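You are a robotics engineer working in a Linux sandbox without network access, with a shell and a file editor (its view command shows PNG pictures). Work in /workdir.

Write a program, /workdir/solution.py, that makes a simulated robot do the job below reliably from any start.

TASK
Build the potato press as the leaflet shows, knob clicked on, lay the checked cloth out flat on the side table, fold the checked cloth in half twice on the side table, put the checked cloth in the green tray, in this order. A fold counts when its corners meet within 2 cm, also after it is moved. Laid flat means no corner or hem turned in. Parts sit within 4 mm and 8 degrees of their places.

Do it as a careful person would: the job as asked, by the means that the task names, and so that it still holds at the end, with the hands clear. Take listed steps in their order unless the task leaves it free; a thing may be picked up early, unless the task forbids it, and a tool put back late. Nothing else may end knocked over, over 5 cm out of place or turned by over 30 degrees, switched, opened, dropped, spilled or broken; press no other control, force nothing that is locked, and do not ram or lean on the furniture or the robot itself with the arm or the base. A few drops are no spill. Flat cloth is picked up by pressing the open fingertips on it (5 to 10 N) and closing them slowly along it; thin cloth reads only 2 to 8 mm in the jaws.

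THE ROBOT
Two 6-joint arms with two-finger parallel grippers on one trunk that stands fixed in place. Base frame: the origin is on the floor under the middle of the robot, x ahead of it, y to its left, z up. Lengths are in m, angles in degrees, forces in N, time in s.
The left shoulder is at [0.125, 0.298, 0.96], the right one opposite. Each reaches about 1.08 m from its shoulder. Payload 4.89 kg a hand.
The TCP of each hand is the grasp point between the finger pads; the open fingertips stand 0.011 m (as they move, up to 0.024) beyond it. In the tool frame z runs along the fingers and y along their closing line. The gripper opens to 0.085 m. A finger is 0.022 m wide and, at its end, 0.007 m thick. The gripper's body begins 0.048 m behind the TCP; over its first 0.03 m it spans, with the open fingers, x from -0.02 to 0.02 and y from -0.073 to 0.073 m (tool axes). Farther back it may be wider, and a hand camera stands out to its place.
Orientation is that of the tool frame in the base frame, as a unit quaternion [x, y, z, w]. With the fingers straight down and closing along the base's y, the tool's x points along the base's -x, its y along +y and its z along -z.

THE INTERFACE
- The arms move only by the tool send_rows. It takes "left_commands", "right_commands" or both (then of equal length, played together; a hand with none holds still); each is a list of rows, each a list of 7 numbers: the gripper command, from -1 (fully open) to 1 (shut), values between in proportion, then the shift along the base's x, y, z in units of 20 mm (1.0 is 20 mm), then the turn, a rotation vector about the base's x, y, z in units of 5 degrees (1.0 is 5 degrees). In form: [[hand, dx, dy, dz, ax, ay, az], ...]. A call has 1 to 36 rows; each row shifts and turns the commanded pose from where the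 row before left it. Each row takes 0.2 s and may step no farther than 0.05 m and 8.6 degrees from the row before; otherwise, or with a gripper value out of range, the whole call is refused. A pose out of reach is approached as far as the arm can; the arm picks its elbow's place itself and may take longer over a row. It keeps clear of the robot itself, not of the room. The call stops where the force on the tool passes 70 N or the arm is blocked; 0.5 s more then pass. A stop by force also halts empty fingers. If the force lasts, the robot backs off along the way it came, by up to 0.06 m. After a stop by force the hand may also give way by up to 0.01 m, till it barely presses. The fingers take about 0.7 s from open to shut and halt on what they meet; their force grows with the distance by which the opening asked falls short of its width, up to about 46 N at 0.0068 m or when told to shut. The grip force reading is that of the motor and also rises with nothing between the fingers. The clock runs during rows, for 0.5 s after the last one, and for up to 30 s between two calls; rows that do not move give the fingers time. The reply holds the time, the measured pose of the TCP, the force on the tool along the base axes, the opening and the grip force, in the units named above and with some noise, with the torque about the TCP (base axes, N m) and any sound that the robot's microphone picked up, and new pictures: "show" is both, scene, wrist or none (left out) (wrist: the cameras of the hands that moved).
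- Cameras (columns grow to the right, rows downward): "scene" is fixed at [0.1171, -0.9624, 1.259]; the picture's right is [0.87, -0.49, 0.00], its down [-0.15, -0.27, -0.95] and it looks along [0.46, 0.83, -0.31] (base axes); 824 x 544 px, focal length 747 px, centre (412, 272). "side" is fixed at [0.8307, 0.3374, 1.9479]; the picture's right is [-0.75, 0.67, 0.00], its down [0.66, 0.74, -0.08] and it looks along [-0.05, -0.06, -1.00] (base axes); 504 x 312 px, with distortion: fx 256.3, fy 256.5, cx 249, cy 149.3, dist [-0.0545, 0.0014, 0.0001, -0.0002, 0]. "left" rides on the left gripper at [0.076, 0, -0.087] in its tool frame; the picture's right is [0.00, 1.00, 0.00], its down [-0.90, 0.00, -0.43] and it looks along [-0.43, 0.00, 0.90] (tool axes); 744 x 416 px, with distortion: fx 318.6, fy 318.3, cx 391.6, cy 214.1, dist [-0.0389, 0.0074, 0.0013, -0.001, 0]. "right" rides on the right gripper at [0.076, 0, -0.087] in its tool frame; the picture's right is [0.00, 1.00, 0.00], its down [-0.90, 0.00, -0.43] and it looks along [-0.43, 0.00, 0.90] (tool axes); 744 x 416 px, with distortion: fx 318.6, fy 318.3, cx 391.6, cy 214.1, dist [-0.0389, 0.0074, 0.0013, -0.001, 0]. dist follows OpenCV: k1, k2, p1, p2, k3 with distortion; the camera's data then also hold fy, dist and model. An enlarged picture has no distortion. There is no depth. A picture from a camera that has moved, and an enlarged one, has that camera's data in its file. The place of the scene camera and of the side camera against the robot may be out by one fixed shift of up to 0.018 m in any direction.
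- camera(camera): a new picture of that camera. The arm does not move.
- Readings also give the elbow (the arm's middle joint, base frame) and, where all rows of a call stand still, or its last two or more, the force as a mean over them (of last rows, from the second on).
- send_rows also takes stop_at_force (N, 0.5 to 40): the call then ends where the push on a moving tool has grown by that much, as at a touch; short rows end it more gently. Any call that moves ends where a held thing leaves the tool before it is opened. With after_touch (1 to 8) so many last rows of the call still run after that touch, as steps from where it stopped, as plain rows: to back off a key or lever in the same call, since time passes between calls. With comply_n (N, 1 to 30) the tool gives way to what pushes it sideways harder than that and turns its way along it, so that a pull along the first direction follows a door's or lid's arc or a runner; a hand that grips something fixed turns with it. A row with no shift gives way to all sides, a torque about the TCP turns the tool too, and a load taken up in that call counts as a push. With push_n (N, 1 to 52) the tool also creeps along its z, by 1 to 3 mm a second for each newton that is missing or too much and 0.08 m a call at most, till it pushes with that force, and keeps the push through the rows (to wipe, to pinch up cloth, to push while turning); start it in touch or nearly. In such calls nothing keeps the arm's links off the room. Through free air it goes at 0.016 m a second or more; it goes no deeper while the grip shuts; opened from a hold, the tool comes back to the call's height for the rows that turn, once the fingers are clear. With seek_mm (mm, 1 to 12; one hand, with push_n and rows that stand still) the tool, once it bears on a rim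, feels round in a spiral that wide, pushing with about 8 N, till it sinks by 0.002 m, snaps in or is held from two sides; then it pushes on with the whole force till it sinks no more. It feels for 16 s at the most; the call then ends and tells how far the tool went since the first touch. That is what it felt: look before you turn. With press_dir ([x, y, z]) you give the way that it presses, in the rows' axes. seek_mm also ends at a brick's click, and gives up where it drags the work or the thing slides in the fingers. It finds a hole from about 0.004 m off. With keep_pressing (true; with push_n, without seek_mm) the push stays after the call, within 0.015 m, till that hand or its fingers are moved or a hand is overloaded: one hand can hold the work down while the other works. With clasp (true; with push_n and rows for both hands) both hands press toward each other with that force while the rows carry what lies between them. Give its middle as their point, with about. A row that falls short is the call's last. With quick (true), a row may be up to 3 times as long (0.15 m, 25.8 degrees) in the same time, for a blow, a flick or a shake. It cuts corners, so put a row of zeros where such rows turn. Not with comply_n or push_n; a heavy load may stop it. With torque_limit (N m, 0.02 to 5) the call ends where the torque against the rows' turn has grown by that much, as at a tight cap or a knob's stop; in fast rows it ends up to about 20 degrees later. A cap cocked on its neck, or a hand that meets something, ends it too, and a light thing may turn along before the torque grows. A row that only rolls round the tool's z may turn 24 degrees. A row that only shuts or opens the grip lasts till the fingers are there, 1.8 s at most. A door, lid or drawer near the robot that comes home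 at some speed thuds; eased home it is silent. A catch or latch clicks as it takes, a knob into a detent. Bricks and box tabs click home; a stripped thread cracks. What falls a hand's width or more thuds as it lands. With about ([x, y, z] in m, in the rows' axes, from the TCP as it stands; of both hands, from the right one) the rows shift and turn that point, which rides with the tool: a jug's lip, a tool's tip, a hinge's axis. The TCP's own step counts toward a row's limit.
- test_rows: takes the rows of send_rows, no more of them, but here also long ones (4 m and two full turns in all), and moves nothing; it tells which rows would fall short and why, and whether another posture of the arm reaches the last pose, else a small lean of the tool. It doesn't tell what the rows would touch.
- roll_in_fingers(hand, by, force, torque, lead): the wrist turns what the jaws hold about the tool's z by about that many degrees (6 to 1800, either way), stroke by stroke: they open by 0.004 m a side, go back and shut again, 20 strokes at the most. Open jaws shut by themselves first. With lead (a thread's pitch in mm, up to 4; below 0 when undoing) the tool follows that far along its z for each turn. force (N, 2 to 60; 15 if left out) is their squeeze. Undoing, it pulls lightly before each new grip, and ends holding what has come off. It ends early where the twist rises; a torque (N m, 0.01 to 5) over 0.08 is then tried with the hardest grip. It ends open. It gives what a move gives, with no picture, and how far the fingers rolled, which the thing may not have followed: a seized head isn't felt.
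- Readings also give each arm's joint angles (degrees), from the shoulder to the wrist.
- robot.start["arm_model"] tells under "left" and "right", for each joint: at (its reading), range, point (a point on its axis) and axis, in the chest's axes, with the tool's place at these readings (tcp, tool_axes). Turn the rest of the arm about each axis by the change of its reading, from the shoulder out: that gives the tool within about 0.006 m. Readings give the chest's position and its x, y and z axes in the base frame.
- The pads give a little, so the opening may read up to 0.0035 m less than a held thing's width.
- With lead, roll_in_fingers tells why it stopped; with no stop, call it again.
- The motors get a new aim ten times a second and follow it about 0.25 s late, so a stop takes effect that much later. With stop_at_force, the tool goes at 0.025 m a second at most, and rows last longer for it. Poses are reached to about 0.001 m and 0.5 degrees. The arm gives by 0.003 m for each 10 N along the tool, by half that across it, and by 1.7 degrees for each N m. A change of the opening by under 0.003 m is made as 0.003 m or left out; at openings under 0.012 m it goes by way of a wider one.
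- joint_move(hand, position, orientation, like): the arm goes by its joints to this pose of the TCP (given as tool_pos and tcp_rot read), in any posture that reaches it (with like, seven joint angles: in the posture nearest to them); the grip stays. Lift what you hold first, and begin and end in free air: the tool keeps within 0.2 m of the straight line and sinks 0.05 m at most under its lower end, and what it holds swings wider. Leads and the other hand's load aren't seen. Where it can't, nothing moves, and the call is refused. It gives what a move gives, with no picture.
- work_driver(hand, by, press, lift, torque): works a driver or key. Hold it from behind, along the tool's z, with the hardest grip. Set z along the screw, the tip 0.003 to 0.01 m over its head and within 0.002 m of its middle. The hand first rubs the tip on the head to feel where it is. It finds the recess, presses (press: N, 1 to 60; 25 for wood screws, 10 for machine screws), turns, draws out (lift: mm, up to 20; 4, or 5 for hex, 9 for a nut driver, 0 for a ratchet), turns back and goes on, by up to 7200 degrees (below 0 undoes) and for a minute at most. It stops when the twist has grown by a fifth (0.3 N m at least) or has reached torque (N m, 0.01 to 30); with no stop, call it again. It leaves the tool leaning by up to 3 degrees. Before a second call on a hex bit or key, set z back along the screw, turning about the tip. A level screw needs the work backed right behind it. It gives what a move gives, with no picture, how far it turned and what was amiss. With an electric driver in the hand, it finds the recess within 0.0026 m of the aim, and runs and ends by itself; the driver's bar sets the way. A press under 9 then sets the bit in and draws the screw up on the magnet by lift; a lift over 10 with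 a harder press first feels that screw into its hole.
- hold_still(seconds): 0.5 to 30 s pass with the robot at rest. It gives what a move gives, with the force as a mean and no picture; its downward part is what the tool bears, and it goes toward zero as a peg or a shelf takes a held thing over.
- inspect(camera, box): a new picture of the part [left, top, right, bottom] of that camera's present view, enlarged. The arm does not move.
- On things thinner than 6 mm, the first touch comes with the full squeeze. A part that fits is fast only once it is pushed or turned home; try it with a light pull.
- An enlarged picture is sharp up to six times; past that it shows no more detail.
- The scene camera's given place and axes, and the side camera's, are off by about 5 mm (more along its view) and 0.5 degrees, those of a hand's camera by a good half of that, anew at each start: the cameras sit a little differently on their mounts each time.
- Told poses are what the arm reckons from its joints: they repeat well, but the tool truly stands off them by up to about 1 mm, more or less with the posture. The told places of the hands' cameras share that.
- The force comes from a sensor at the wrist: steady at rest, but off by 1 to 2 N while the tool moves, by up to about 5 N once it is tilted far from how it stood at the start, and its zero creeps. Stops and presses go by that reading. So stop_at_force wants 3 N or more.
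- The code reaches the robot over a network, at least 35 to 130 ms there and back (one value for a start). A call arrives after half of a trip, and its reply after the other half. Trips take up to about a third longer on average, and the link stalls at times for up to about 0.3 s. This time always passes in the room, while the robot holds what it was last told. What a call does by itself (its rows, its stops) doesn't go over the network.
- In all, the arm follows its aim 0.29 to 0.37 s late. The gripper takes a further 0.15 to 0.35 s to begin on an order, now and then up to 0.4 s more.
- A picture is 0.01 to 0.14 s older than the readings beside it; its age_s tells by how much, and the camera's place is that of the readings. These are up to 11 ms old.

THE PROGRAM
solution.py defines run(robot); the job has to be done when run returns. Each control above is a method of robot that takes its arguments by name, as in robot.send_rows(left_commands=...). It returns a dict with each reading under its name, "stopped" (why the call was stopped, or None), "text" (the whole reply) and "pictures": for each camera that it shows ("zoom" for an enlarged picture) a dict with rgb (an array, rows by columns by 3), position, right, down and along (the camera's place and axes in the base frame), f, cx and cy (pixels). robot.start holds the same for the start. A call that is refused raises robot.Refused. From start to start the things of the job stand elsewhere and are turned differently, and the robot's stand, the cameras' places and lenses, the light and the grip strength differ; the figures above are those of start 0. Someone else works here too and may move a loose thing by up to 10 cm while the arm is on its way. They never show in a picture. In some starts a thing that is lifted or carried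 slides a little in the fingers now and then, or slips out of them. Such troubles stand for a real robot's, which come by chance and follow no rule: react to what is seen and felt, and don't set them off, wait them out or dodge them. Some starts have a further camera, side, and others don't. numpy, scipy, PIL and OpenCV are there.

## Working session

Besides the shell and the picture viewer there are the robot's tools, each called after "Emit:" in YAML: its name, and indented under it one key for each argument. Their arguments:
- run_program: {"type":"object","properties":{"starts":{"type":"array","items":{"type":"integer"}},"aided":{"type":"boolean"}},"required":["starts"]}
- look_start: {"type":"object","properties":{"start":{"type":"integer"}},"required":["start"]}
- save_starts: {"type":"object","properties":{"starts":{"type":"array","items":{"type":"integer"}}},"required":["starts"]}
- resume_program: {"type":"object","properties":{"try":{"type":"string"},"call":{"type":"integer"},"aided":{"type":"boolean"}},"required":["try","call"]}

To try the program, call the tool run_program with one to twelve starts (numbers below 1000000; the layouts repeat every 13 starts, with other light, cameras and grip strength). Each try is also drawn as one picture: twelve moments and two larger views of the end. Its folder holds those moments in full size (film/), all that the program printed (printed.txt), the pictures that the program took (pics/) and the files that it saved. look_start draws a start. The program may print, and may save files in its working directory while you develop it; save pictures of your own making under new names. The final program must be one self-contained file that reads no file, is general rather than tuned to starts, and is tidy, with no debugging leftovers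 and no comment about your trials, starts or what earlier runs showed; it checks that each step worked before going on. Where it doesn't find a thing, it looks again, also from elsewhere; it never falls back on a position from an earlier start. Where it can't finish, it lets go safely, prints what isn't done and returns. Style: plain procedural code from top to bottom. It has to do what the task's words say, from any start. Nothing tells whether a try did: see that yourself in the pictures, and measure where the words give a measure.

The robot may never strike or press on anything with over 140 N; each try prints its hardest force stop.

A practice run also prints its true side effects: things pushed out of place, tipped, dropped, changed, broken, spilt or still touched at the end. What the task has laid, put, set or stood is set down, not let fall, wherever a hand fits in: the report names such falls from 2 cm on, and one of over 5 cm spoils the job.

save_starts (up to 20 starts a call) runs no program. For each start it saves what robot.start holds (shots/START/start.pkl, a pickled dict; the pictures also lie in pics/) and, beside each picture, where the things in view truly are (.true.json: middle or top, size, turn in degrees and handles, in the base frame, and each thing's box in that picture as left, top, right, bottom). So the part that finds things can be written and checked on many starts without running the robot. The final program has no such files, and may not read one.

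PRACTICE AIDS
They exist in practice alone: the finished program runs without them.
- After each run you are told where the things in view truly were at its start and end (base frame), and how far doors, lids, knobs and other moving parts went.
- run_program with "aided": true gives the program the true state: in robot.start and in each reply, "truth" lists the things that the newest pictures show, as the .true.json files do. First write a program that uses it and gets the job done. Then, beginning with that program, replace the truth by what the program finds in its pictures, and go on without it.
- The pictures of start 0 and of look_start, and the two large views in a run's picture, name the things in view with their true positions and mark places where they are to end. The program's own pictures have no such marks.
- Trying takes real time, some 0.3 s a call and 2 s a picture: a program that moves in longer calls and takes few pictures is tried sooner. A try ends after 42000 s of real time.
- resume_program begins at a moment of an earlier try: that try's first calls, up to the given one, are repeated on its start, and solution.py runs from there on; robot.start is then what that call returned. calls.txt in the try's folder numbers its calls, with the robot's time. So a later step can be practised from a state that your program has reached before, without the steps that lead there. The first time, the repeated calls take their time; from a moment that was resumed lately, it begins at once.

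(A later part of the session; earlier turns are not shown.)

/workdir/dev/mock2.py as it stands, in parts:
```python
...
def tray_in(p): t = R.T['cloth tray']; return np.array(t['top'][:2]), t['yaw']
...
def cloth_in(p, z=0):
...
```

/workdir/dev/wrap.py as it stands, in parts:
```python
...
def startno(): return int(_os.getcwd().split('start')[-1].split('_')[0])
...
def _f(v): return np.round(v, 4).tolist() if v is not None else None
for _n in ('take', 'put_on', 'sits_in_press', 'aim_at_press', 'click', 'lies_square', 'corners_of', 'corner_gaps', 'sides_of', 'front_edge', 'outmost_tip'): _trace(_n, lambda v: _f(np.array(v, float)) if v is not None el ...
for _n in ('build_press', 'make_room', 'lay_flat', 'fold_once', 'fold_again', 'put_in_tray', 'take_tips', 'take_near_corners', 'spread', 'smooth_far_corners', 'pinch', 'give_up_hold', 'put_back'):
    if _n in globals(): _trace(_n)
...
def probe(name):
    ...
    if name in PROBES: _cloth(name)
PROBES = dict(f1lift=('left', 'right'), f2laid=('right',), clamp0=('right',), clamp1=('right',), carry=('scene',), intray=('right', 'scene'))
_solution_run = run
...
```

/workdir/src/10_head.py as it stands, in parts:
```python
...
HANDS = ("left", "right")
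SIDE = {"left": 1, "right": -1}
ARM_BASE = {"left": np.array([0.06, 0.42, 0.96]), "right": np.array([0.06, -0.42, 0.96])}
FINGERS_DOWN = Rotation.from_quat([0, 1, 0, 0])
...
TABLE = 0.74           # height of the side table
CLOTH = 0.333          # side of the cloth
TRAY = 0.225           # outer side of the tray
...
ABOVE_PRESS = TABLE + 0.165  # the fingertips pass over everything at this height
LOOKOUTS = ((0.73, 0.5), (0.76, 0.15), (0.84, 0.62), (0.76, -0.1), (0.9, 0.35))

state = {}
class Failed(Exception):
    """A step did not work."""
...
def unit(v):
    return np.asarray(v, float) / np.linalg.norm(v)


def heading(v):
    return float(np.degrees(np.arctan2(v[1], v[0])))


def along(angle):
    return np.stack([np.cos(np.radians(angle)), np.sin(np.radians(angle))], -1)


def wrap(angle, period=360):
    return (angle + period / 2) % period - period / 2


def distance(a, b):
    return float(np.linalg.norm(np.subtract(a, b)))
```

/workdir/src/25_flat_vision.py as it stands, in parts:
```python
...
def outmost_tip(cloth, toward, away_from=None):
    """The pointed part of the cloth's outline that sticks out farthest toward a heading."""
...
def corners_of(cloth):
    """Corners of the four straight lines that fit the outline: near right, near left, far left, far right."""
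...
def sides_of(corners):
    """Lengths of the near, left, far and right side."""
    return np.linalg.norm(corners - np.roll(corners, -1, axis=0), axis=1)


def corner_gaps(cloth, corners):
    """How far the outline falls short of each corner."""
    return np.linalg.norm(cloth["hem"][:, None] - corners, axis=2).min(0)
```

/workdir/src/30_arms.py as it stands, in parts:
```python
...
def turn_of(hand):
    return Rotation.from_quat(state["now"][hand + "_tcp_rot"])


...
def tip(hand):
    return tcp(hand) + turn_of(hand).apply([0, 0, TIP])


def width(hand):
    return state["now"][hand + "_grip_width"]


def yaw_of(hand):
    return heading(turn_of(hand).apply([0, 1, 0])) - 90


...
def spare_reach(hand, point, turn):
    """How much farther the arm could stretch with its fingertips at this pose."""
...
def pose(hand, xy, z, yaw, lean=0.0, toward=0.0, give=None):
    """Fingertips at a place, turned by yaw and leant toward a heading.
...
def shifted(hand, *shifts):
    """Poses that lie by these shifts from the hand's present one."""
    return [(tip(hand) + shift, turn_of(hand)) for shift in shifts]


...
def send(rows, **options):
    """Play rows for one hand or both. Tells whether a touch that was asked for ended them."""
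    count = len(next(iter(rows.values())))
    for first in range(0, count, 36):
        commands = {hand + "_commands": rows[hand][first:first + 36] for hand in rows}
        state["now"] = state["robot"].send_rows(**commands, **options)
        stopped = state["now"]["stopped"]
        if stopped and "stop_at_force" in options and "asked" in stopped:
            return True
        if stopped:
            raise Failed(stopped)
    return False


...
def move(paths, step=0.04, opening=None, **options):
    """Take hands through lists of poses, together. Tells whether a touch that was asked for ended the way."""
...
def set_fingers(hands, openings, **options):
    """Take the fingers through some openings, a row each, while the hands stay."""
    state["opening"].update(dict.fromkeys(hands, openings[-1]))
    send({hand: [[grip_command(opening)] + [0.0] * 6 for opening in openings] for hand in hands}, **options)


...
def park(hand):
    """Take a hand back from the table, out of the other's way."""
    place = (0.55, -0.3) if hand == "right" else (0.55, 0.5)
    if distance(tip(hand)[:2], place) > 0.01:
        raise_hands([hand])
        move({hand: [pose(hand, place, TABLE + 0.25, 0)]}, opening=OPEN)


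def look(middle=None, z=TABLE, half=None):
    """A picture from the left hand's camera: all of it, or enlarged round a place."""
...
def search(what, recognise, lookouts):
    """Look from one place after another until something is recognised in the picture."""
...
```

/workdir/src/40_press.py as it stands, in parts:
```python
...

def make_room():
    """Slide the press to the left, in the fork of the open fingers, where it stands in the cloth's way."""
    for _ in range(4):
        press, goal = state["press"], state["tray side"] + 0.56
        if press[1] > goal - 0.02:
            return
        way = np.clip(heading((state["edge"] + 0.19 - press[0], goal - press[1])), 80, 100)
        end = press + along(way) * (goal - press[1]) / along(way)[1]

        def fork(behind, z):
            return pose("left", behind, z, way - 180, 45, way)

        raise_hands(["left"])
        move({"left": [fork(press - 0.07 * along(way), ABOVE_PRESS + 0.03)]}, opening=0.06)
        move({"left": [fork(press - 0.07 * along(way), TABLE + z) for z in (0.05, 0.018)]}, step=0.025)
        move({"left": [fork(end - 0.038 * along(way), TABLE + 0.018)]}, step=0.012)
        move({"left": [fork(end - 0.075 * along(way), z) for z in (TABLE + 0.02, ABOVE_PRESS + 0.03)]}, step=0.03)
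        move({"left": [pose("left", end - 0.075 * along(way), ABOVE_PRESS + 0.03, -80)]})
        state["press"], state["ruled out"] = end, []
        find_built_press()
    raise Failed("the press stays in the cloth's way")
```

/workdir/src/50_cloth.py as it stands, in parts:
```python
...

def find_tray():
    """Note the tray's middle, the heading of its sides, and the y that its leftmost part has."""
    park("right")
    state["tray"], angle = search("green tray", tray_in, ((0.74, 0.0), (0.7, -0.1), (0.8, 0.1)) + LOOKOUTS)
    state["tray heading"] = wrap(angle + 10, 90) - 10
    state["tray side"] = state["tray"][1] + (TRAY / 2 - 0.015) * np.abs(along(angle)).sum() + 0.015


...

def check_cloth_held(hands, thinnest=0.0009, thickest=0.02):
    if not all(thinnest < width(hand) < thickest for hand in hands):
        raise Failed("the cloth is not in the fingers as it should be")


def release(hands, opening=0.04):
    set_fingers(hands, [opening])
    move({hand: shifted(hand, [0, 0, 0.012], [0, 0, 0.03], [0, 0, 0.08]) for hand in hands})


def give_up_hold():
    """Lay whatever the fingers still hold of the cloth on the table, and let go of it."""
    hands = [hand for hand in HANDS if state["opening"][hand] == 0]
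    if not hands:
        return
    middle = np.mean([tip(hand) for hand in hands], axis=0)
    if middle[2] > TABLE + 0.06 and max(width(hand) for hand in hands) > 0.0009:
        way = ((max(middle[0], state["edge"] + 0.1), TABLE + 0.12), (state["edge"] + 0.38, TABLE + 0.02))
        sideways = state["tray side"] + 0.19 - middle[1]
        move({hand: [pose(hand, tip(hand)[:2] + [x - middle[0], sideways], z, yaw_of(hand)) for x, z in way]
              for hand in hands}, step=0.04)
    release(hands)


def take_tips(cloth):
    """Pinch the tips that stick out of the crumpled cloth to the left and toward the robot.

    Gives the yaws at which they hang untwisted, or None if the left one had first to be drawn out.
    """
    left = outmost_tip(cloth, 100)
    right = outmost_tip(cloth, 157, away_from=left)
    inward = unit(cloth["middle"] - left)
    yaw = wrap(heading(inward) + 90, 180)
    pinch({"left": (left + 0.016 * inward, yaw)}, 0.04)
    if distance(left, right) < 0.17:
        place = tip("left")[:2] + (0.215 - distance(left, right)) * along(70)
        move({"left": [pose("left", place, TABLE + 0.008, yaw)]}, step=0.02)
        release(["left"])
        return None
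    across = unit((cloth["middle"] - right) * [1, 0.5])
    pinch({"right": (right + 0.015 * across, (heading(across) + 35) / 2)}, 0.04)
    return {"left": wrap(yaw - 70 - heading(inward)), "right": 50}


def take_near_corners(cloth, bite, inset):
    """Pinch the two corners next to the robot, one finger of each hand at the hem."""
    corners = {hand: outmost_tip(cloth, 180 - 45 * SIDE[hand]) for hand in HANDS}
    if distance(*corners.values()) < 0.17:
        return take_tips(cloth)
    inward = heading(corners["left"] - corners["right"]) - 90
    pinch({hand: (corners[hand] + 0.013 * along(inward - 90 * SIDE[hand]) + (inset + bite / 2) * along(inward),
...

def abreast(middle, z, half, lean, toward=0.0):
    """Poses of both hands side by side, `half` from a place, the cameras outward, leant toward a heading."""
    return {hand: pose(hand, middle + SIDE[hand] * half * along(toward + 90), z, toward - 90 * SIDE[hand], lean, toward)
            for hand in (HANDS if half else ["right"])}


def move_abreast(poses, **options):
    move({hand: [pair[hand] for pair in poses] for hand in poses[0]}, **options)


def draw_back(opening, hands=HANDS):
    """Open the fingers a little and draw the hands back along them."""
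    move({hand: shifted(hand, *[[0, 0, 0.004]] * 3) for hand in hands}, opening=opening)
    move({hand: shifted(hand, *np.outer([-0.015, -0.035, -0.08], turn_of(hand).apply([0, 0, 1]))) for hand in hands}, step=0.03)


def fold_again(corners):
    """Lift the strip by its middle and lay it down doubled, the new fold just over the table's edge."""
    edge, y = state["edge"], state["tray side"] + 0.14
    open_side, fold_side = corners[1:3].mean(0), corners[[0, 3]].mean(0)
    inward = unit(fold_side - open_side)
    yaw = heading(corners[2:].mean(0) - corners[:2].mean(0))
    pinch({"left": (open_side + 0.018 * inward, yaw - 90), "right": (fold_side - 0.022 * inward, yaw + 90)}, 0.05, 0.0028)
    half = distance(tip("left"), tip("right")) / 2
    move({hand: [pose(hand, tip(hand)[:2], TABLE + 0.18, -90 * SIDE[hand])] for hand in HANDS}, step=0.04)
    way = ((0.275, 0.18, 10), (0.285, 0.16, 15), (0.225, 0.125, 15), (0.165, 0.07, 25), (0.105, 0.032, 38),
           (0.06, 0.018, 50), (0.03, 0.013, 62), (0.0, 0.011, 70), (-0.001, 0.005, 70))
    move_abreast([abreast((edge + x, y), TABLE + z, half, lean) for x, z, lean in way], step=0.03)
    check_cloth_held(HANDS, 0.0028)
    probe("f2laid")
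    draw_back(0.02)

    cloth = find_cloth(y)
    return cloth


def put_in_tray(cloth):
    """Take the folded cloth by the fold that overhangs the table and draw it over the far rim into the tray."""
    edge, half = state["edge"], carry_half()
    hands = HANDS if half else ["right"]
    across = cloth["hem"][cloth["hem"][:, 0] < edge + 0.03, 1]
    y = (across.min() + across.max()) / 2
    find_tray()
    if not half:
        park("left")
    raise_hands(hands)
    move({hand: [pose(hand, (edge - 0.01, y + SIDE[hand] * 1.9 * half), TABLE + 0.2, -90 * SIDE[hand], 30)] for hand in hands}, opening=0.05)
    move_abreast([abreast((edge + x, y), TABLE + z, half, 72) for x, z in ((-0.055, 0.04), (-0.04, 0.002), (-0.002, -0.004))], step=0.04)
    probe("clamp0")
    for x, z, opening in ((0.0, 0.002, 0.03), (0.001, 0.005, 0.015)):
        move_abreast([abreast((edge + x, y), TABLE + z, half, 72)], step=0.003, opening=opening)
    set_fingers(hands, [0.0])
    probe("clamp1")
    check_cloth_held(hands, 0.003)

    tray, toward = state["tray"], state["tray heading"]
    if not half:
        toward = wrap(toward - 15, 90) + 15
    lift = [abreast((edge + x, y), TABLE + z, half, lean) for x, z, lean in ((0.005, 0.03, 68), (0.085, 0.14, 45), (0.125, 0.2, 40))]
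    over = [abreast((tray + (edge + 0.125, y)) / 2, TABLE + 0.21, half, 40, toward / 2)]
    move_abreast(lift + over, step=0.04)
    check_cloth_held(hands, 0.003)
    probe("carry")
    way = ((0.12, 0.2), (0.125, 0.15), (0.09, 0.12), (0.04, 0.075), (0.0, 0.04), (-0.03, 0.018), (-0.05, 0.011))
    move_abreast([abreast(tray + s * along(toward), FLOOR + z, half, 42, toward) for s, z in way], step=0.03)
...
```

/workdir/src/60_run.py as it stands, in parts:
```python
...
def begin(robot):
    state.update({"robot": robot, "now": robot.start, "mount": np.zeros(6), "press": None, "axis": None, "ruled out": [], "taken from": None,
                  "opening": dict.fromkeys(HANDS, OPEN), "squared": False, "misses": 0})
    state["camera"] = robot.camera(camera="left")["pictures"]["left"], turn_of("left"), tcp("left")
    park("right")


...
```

View /workdir/m.png

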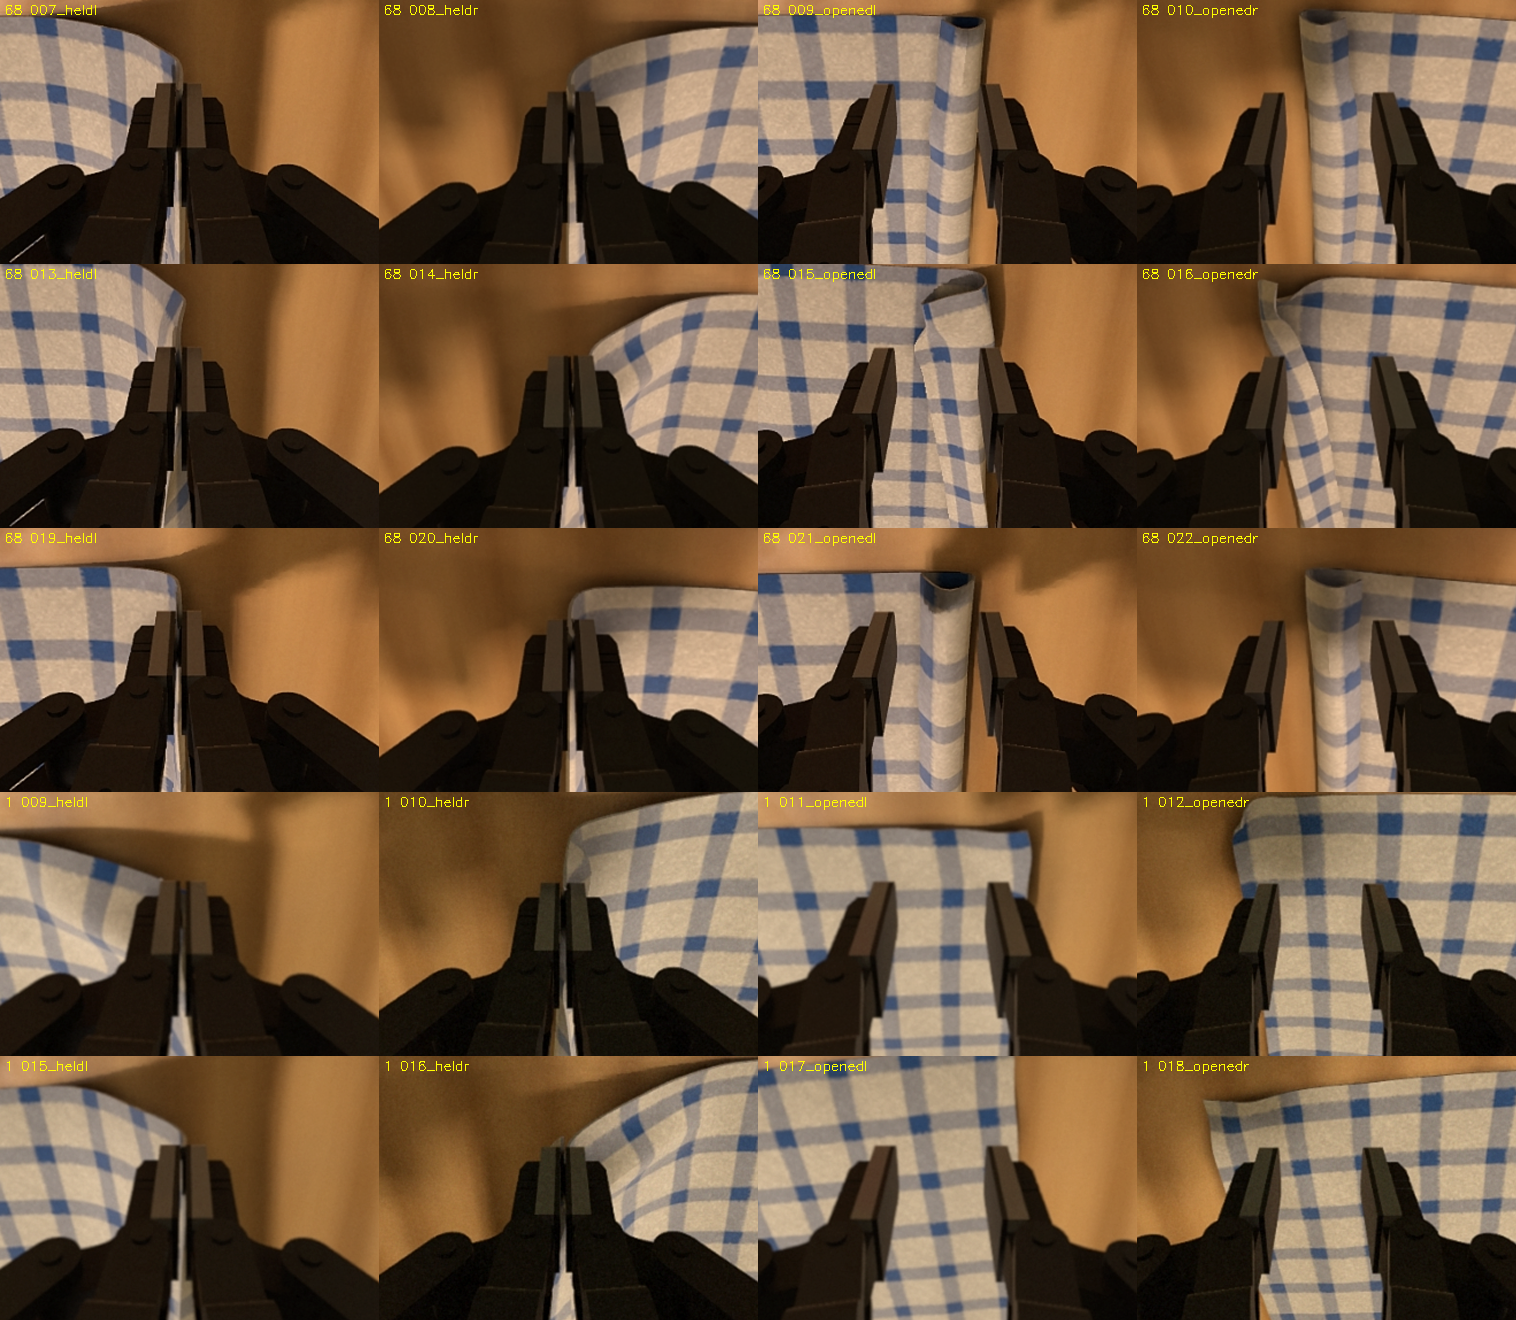

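```bash
cd /workdir
python - <<'EOF'
f='/workdir/src/50_cloth.py'
s=open(f).read()
def between(a,b,new):
    global s
    i=s.index(a); j=s.index(b,i); s=s[:i]+new+s[j:]
between('def find_tray():','def check_cloth_held', '''def note_tray(middle, angle):
    """Note the tray's middle, the heading of its sides, and the y that its leftmost part has."""
    state["tray"], state["tray heading"] = middle, angle
    state["tray side"] = middle[1] + (TRAY / 2 - 0.015) * np.abs(along(angle)).sum() + 0.015


def find_tray():
    park("right")
    note_tray(*search("green tray", tray_in, ((0.74, 0.0), (0.7, -0.1), (0.8, 0.1)) + LOOKOUTS))


def near_tray(place, margin):
    offsets = along(state["tray heading"] + np.array([0, 90])) @ (place - state["tray"])
    return np.linalg.norm(np.maximum(np.abs(offsets) - TRAY / 2, 0)) < margin


def find_cloth(y):
    """Look for the cloth, first about this y, then closely from straight above it."""
    def recognise(picture):
        cloth, tray = cloth_in(picture), tray_in(picture)
        if tray and distance(tray[0], state["tray"]) > 0.015:
            note_tray(*tray)
        return cloth["hem"] if cloth["area"] > 0.01 else None

    park("right")
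    hem = search("cloth", recognise, ((state["edge"] + 0.12, y),) + LOOKOUTS)
    middle, size = (hem.min(0) + hem.max(0)) / 2, np.ptp(hem, axis=0).max()
    point = np.array([hem[:, 0].min() + 0.09, middle[1], TABLE + max(0.25, 1.45 * size - 0.111)])
    while spare_reach("left", point, FINGERS_DOWN) < 0.012:
        point[0] -= 0.01
    move({"left": [(point, FINGERS_DOWN)]})
    cloth = cloth_in(look(middle, TABLE, size / 2 + 0.05))
    if cloth["area"] < 0.01:
        raise Failed("the cloth is not where it was")
    return cloth


def over_cloth(hand, place, height, yaw, give=None):
    """A pose over the cloth. Raised on the left side, the right hand leans so that the left arm passes it."""
    lean = np.interp(place[1], (0.15, 0.27), (0, 20)) * np.interp(height, (0.03, 0.1), (0, 1)) if hand == "right" else 0
    return pose(hand, place, TABLE + height, yaw, lean, 90, give)


def pinch(spots, bite, force=7):
    """Press the open fingertips on the cloth and shut them slowly along it. spots: place and yaw by hand."""
    paths = {}
    for hand, (place, yaw) in spots.items():
        outward = yaw if abs(wrap(yaw - heading(place - ARM_BASE[hand][:2]))) < 90 else yaw + 180
        heights = (0.12 if tip(hand)[2] > TABLE + 0.06 else 0.03, 0.03, 0.014, 0.005)
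        paths[hand] = [over_cloth(hand, place, height, yaw, outward) for height in heights]
    move({hand: path[:1] for hand, path in paths.items()}, opening=bite)
    move({hand: path[1:] for hand, path in paths.items()}, step=0.023)
    set_fingers(spots, [bite, bite, *np.arange(bite - 0.005, 0.0115, -0.005), 0, 0, 0], push_n=force, press_dir=[0, 0, -1])
    move({hand: shifted(hand, [0, 0, 0.02]) for hand in spots}, step=0.02)


def holds(hand, thinnest=0.0009, thickest=0.02):
    return thinnest < width(hand) < thickest


''')
between('def check_cloth_held','def release', '''def check_cloth_held(hands, thinnest=0.0009, thickest=0.02):
    if not all(holds(hand, thinnest, thickest) for hand in hands):
        raise Failed("the cloth is not in the fingers as it should be")


''')
between('def give_up_hold','def abreast', '''def give_up_hold():
    """Lay whatever the fingers still hold of the cloth on the table, and let go of it."""
    hands = [hand for hand in HANDS if state["opening"][hand] == 0]
    if not hands:
        return
    places = np.array([tip(hand) for hand in hands])
    if places[:, 2].max() > TABLE + 0.06 and any(holds(hand) for hand in hands):
        ahead, sideways = state["edge"] + 0.36 - places[:, 0].max(), state["tray side"] + 0.2 - places[:, 1].mean()
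        try:
            move({hand: [over_cloth(hand, tip(hand)[:2] + shift, height, yaw_of(hand))
                         for shift, height in (((ahead / 2, sideways), 0.13), ((ahead, sideways), 0.02))] for hand in hands})
        except Failed:
            pass
    release(hands)


def take_tip(hand, place, inward, yaw):
    """Pinch a tip of the crumpled cloth; after a miss, farther in and with a wider bite."""
    for inset, bite in ((0.016, 0.04), (0.028, 0.055), (0.042, 0.055)):
        pinch({hand: (place + inset * inward, yaw)}, bite)
        if holds(hand):
            return
    check_cloth_held([hand])


def draw_leftward(cloth, by):
    """Take the tip that sticks out to the left and draw it further that way along the table."""
    place = outmost_tip(cloth, 100)
    inward = unit(cloth["middle"] - place)
    take_tip("left", place, inward, wrap(heading(inward) + 90, 180))
    move({"left": [pose("left", tip("left")[:2] + by * along(80), TABLE + 0.008, yaw_of("left"))]}, step=0.02)
    release(["left"])


def take_tips(cloth):
    """Pinch the tips that stick out of the crumpled cloth to the left and toward the robot.

    Gives the yaws at which they hang untwisted, or None if the left one had first to be drawn out.
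    """
    left = outmost_tip(cloth, 100)
    right = outmost_tip(cloth, 157, away_from=left)
    if distance(left, right) < 0.165 or near_tray(right, 0.035):
        return draw_leftward(cloth, max(0.215 - distance(left, right), 0.05))
    inward, across = unit(cloth["middle"] - left), unit((cloth["middle"] - right) * [1, 0.5])
    yaw = wrap(heading(inward) + 90, 180)
    take_tip("left", left, inward, yaw)
    take_tip("right", right, across, (heading(across) + 35) / 2)
    return {"left": wrap(yaw - 70 - heading(inward)), "right": 50}


def take_hem(cloth, bite, inset):
    """Pinch both ends of the hem that shows the most of its length, one finger of each hand outside it.

    Gives the yaws at which they hang untwisted, or None if the cloth had first to be drawn off the tray.
    """
    hems = {180: (135, -135), 90: (45, 135), -90: (-45, -135)}
    ends = {side: [outmost_tip(cloth, toward) for toward in hems[side]] for side in hems}
    side = max(hems, key=lambda side: min(distance(*ends[side]), CLOTH - 0.025) + 0.0001 * side)
    left, right = ends[side]
    if distance(left, right) < 0.2:
        return take_tips(cloth)
    if near_tray(left, 0.015) or near_tray(right, 0.015):
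        return draw_leftward(cloth, 0.07)
    hem = heading(left - right)
    inward = along(hem + (90 if side == -90 else -90)) * (inset + bite / 2)
    yaws = {"left": -90 if side == 180 else 90, "right": 90}
    pinch({"left": (left - 0.013 * along(hem) + inward, hem - 90 + yaws["left"]),
           "right": (right + 0.013 * along(hem) + inward, hem - 90 + yaws["right"])}, bite)
    check_cloth_held(HANDS)
    return yaws


def spread(yaws):
    """Hang the cloth before the table, stretch it, draw it up over the edge and let go of it on the way."""
    edge, y = state["edge"], state["tray side"] + CLOTH / 2 + (0.03 if yaws["right"] == 90 else 0.06)
    half = np.clip(distance(tip("left"), tip("right")) / 2, 0.095, 0.13)

    def both(way):
        return {hand: [pose(hand, (edge + x, y + SIDE[hand] * half), TABLE + z, yaws[hand]) for x, z in way] for hand in HANDS}

    lift = {hand: [over_cloth(hand, tip(hand)[:2] - [0.03, 0], 0.16, yaws[hand])] for hand in HANDS}
    move({hand: lift[hand] + path for hand, path in both(((0.025, 0.34), (-0.055, 0.32))).items()})
    check_cloth_held(HANDS)
    wider = {hand: shifted(hand, [0, SIDE[hand] * (0.16 - half), 0]) for hand in HANDS}
    taut = move(wider, step=0.005, stop_at_force=4)
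    check_cloth_held(HANDS)
    half = (tip("left")[1] - tip("right")[1]) / 2 - 0.001 * taut
    end = 0.305 if half > 0.14 else 0.325
    move(both(((-0.045, 0.11), (0.045, 0.065), (end - 0.05, 0.065), (end, 0.06))))
    check_cloth_held(HANDS)
    way = sweep(end)
    move(both(way), opening=0.02)


def sweep(end):
    return [(end + 0.005 * k, 0.06 - 0.001 * k) for k in range(1, 7)] + [(end + 0.045, 0.06), (end + 0.045, 0.1)]


def lies_flat(cloth, corners):
    """Whether the cloth shows its whole size and all its corners, where it can be folded."""
    return (cloth["area"] > 0.955 * CLOTH ** 2 and np.abs(sides_of(corners) - CLOTH - 0.002).max() < 0.014
            and corner_gaps(cloth, corners).max() < 0.012 and corners[:, 0].min() > state["edge"] + 0.003
            and abs(corners[0, 0] - corners[1, 0]) < 0.07 and not near_tray((corners[0] + corners[3]) / 2, 0.005))


def lay_flat():
    """Spread the cloth out till nothing is turned in. Gives its corners."""
    trouble, misses, squared = "the cloth does not come flat", 0, False
    for _ in range(ROUNDS):
        try:
            make_room()
            cloth = find_cloth(state["tray side"] + 0.19)
            if cloth["area"] < 0.5 * CLOTH ** 2:
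                yaws = take_tips(cloth)
            elif squared and lies_flat(cloth, corners_of(cloth)):
                return corners_of(cloth)
            else:
                yaws = take_hem(cloth, *((0.036, -0.005), (0.045, -0.002))[misses % 2])
            if yaws:
                spread(yaws)
                squared = yaws["right"] == 90
        except Failed as reason:
            trouble, misses, squared = reason, misses + 1, False
            give_up_hold()
    raise Failed(trouble)


def fold_once(corners):
    """Lift the cloth by the middles of its side hems, turn it, and lay it down doubled, the far half below.

    Gives the strip's corners.
    """
    left, right = corners[1:3].mean(0), corners[[0, 3]].mean(0)
    inward = unit(right - left)
    pinch({"left": (left + 0.015 * inward, heading(corners[2] - corners[1]) + 90),
           "right": (right - 0.015 * inward, heading(corners[3] - corners[0]) + 90)}, 0.05)
    check_cloth_held(HANDS, thickest=0.0045)
    state["one ridge"] = (width("left") + width("right")) / 2
    side, x = state["tray side"], state["edge"] + 0.19
    middle, half = (tip("left") + tip("right"))[:2] / 2, distance(tip("left"), tip("right")) / 2

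    def both(way):
        return {hand: [over_cloth(hand, place + SIDE[hand] * half * along(angle), z, angle) for place, z, angle in way]
                for hand in HANDS}

    move(both([(middle, 0.08, heading(-inward))]), step=0.03)
    probe("f1lift")
    turning = [((x, side + 0.2 + 0.1 * share), 0.18, 90 * (1 - share)) for share in np.linspace(0, 1, 7)]
    laying = ((0.32, 0.165), (0.27, 0.125), (0.22, 0.08), (0.16, 0.035), (0.11, 0.015), (0.06, 0.008))
    move(both(turning + [((x, side + y), z, 0) for y, z in laying]), step=0.03)
    check_cloth_held(HANDS)
    release(HANDS)

    cloth = find_cloth(side + 0.12)
    corners = corners_of(cloth)
    if np.abs(sides_of(corners) - [0.17, 0.342, 0.17, 0.342]).max() > 0.016:
        raise Failed("the corners of the first fold do not meet")
    return corners


''')
between('def draw_back','def put_in_tray', '''def draw_back(opening, hands=HANDS):
    """Open the fingers a little, draw the hands back along them, and take them up and apart."""
    move({hand: shifted(hand, *[[0, 0, 0.004]] * 3) for hand in hands}, opening=opening)
    paths = {}
    for hand in hands:
        back = np.outer([-0.015, -0.035, -0.06], turn_of(hand).apply([0, 0, 1]))
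        aside = tip(hand) + back[-1] + turn_of(hand).apply([-0.07, 0, 0])
        paths[hand] = shifted(hand, *back) + [pose(hand, aside, ABOVE_PRESS + 0.03, -90 * SIDE[hand], 15)]
    move(paths, step=0.03)


def fold_again(corners):
    """Lift the strip by its middle and lay it down doubled, the new fold just over the table's edge."""
    edge, y = state["edge"], state["tray side"] + 0.14
    open_side, fold_side = corners[1:3].mean(0), corners[[0, 3]].mean(0)
    inward = unit(fold_side - open_side)
    yaw = heading(corners[2:].mean(0) - corners[:2].mean(0))
    spots = {"left": (open_side + 0.018 * inward, yaw - 90), "right": (fold_side - 0.022 * inward, yaw + 90)}
    pinch(spots, 0.05)
    for _ in range(2):
        thin = {hand: spots[hand] for hand in HANDS if not holds(hand, state["one ridge"] + 0.0004)}
        if thin:
            move({hand: shifted(hand, [0, 0, -0.012]) for hand in thin}, opening=0.056)
            pinch(thin, 0.056, 10)
    check_cloth_held(HANDS)
    half = distance(tip("left"), tip("right")) / 2
    move({hand: [pose(hand, tip(hand)[:2], TABLE + 0.18, -90 * SIDE[hand])] for hand in HANDS}, step=0.04)
    probe("f2hang")
    way = ((0.275, 0.18, 10), (0.285, 0.16, 15), (0.225, 0.125, 15), (0.165, 0.07, 25), (0.105, 0.032, 38),
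           (0.06, 0.018, 50), (0.03, 0.013, 62), (0.0, 0.011, 70), (-0.001, 0.005, 70))
    move_abreast([abreast((edge + x, y), TABLE + z, half, lean) for x, z, lean in way], step=0.03)
    check_cloth_held(HANDS)
    probe("f2laid")
    draw_back(0.02)

    cloth = find_cloth(y)
    return cloth


''')
s=s.replace('''    tray, toward = state["tray"], state["tray heading"]
    if not half:''','''    tray, toward = state["tray"], wrap(state["tray heading"] + 10, 90) - 10
    if not half:''')
s=s.replace('check_cloth_held(hands, 0.003)','check_cloth_held(hands, 0.002)')
open(f,'w').write(s)
def sub(f, a, b):
    s = open(f).read(); assert s.count(a) == 1, (f, a, s.count(a)); open(f, 'w').write(s.replace(a, b))
sub('/workdir/src/10_head.py','LOOKOUTS =','ROUNDS = 16                  # how often the cloth is taken up at most to get it flat\nLOOKOUTS =')
sub('/workdir/src/60_run.py','        make_room()\n','')
sub('/workdir/src/60_run.py',', "squared": False, "misses": 0})','})')
sub('/workdir/src/40_press.py','+ 0.56','+ 0.58')
sub('/workdir/src/30_arms.py','''        if stopped:
            raise''','''        if stopped and not ("push_n" in options and "left the tool" in stopped):
            raise''')
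sub('/workdir/dev/wrap.py',"'lies_square'","'lies_flat'")
sub('/workdir/dev/wrap.py',"'take_near_corners', 'spread', 'smooth_far_corners'","'take_hem', 'draw_leftward', 'spread'")
sub('/workdir/dev/wrap.py',"f1lift=('left', 'right'), f2laid","f1lift=('left', 'right'), f2hang=('left',), f2laid")
open('/workdir/dev/x_half.py','w').write('''ROUNDS = 7
def carry_half():
    return 0.064 if startno() % 13 in (1, 3, 4, 6, 9, 11) else 0.0
def sweep(end):
    if startno() % 4 < 2: return [(end + 0.005 * k, 0.06 - 0.001 * k) for k in range(1, 7)] + [(end + 0.045, 0.06), (end + 0.045, 0.1)]
    return [(end + 0.007 * k, 0.06 - 0.005 * k) for k in range(1, 9)] + [(end + 0.07, 0.025), (end + 0.06, 0.1)]
''')
EOF
python dev/mock2.py && dev/build.sh dev dev/x_half.py
```

```text
0 calls 151 t 276 side -0.033 hd -58.0 make_room.l:2/45 pinch.r:12/13
1 calls 151 t 276 side -0.033 hd -65.0 make_room.l:3/45 pinch.l:11/5 pinch.r:12/22
2 calls 151 t 277 side -0.026 hd -71.0 pinch.l:13/3 pinch.r:12/26
3 calls 151 t 278 side -0.007 hd -117.0 pinch.r:15/20
4 calls 151 t 280 side 0.063 hd -97.0 pinch.r:12/13
5 calls 151 t 278 side 0.013 hd -99.0 pinch.r:17/6
6 calls 151 t 277 side 0.029 hd -65.0 pinch.r:12/16
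7 calls 151 t 280 side 0.063 hd -104.0 look_over.l:18/3 make_room.l:2/45 pinch.r:13/12
8 calls 151 t 277 side -0.020 hd -116.0 make_room.l:2/45 pinch.r:11/16
9 calls 151 t 278 side 0.038 hd -94.0 make_room.l:2/45 pinch.r:16/4
10 calls 151 t 279 side 0.041 hd -99.0 look_over.l:20/4 make_room.l:2/45 pinch.r:11/18
11 calls 151 t 283 side 0.046 hd -120.0 pinch.r:13/10
12 calls 144 t 252 side 0.030 hd -69.0 make_room.l:2/45
1108 solution.py
```

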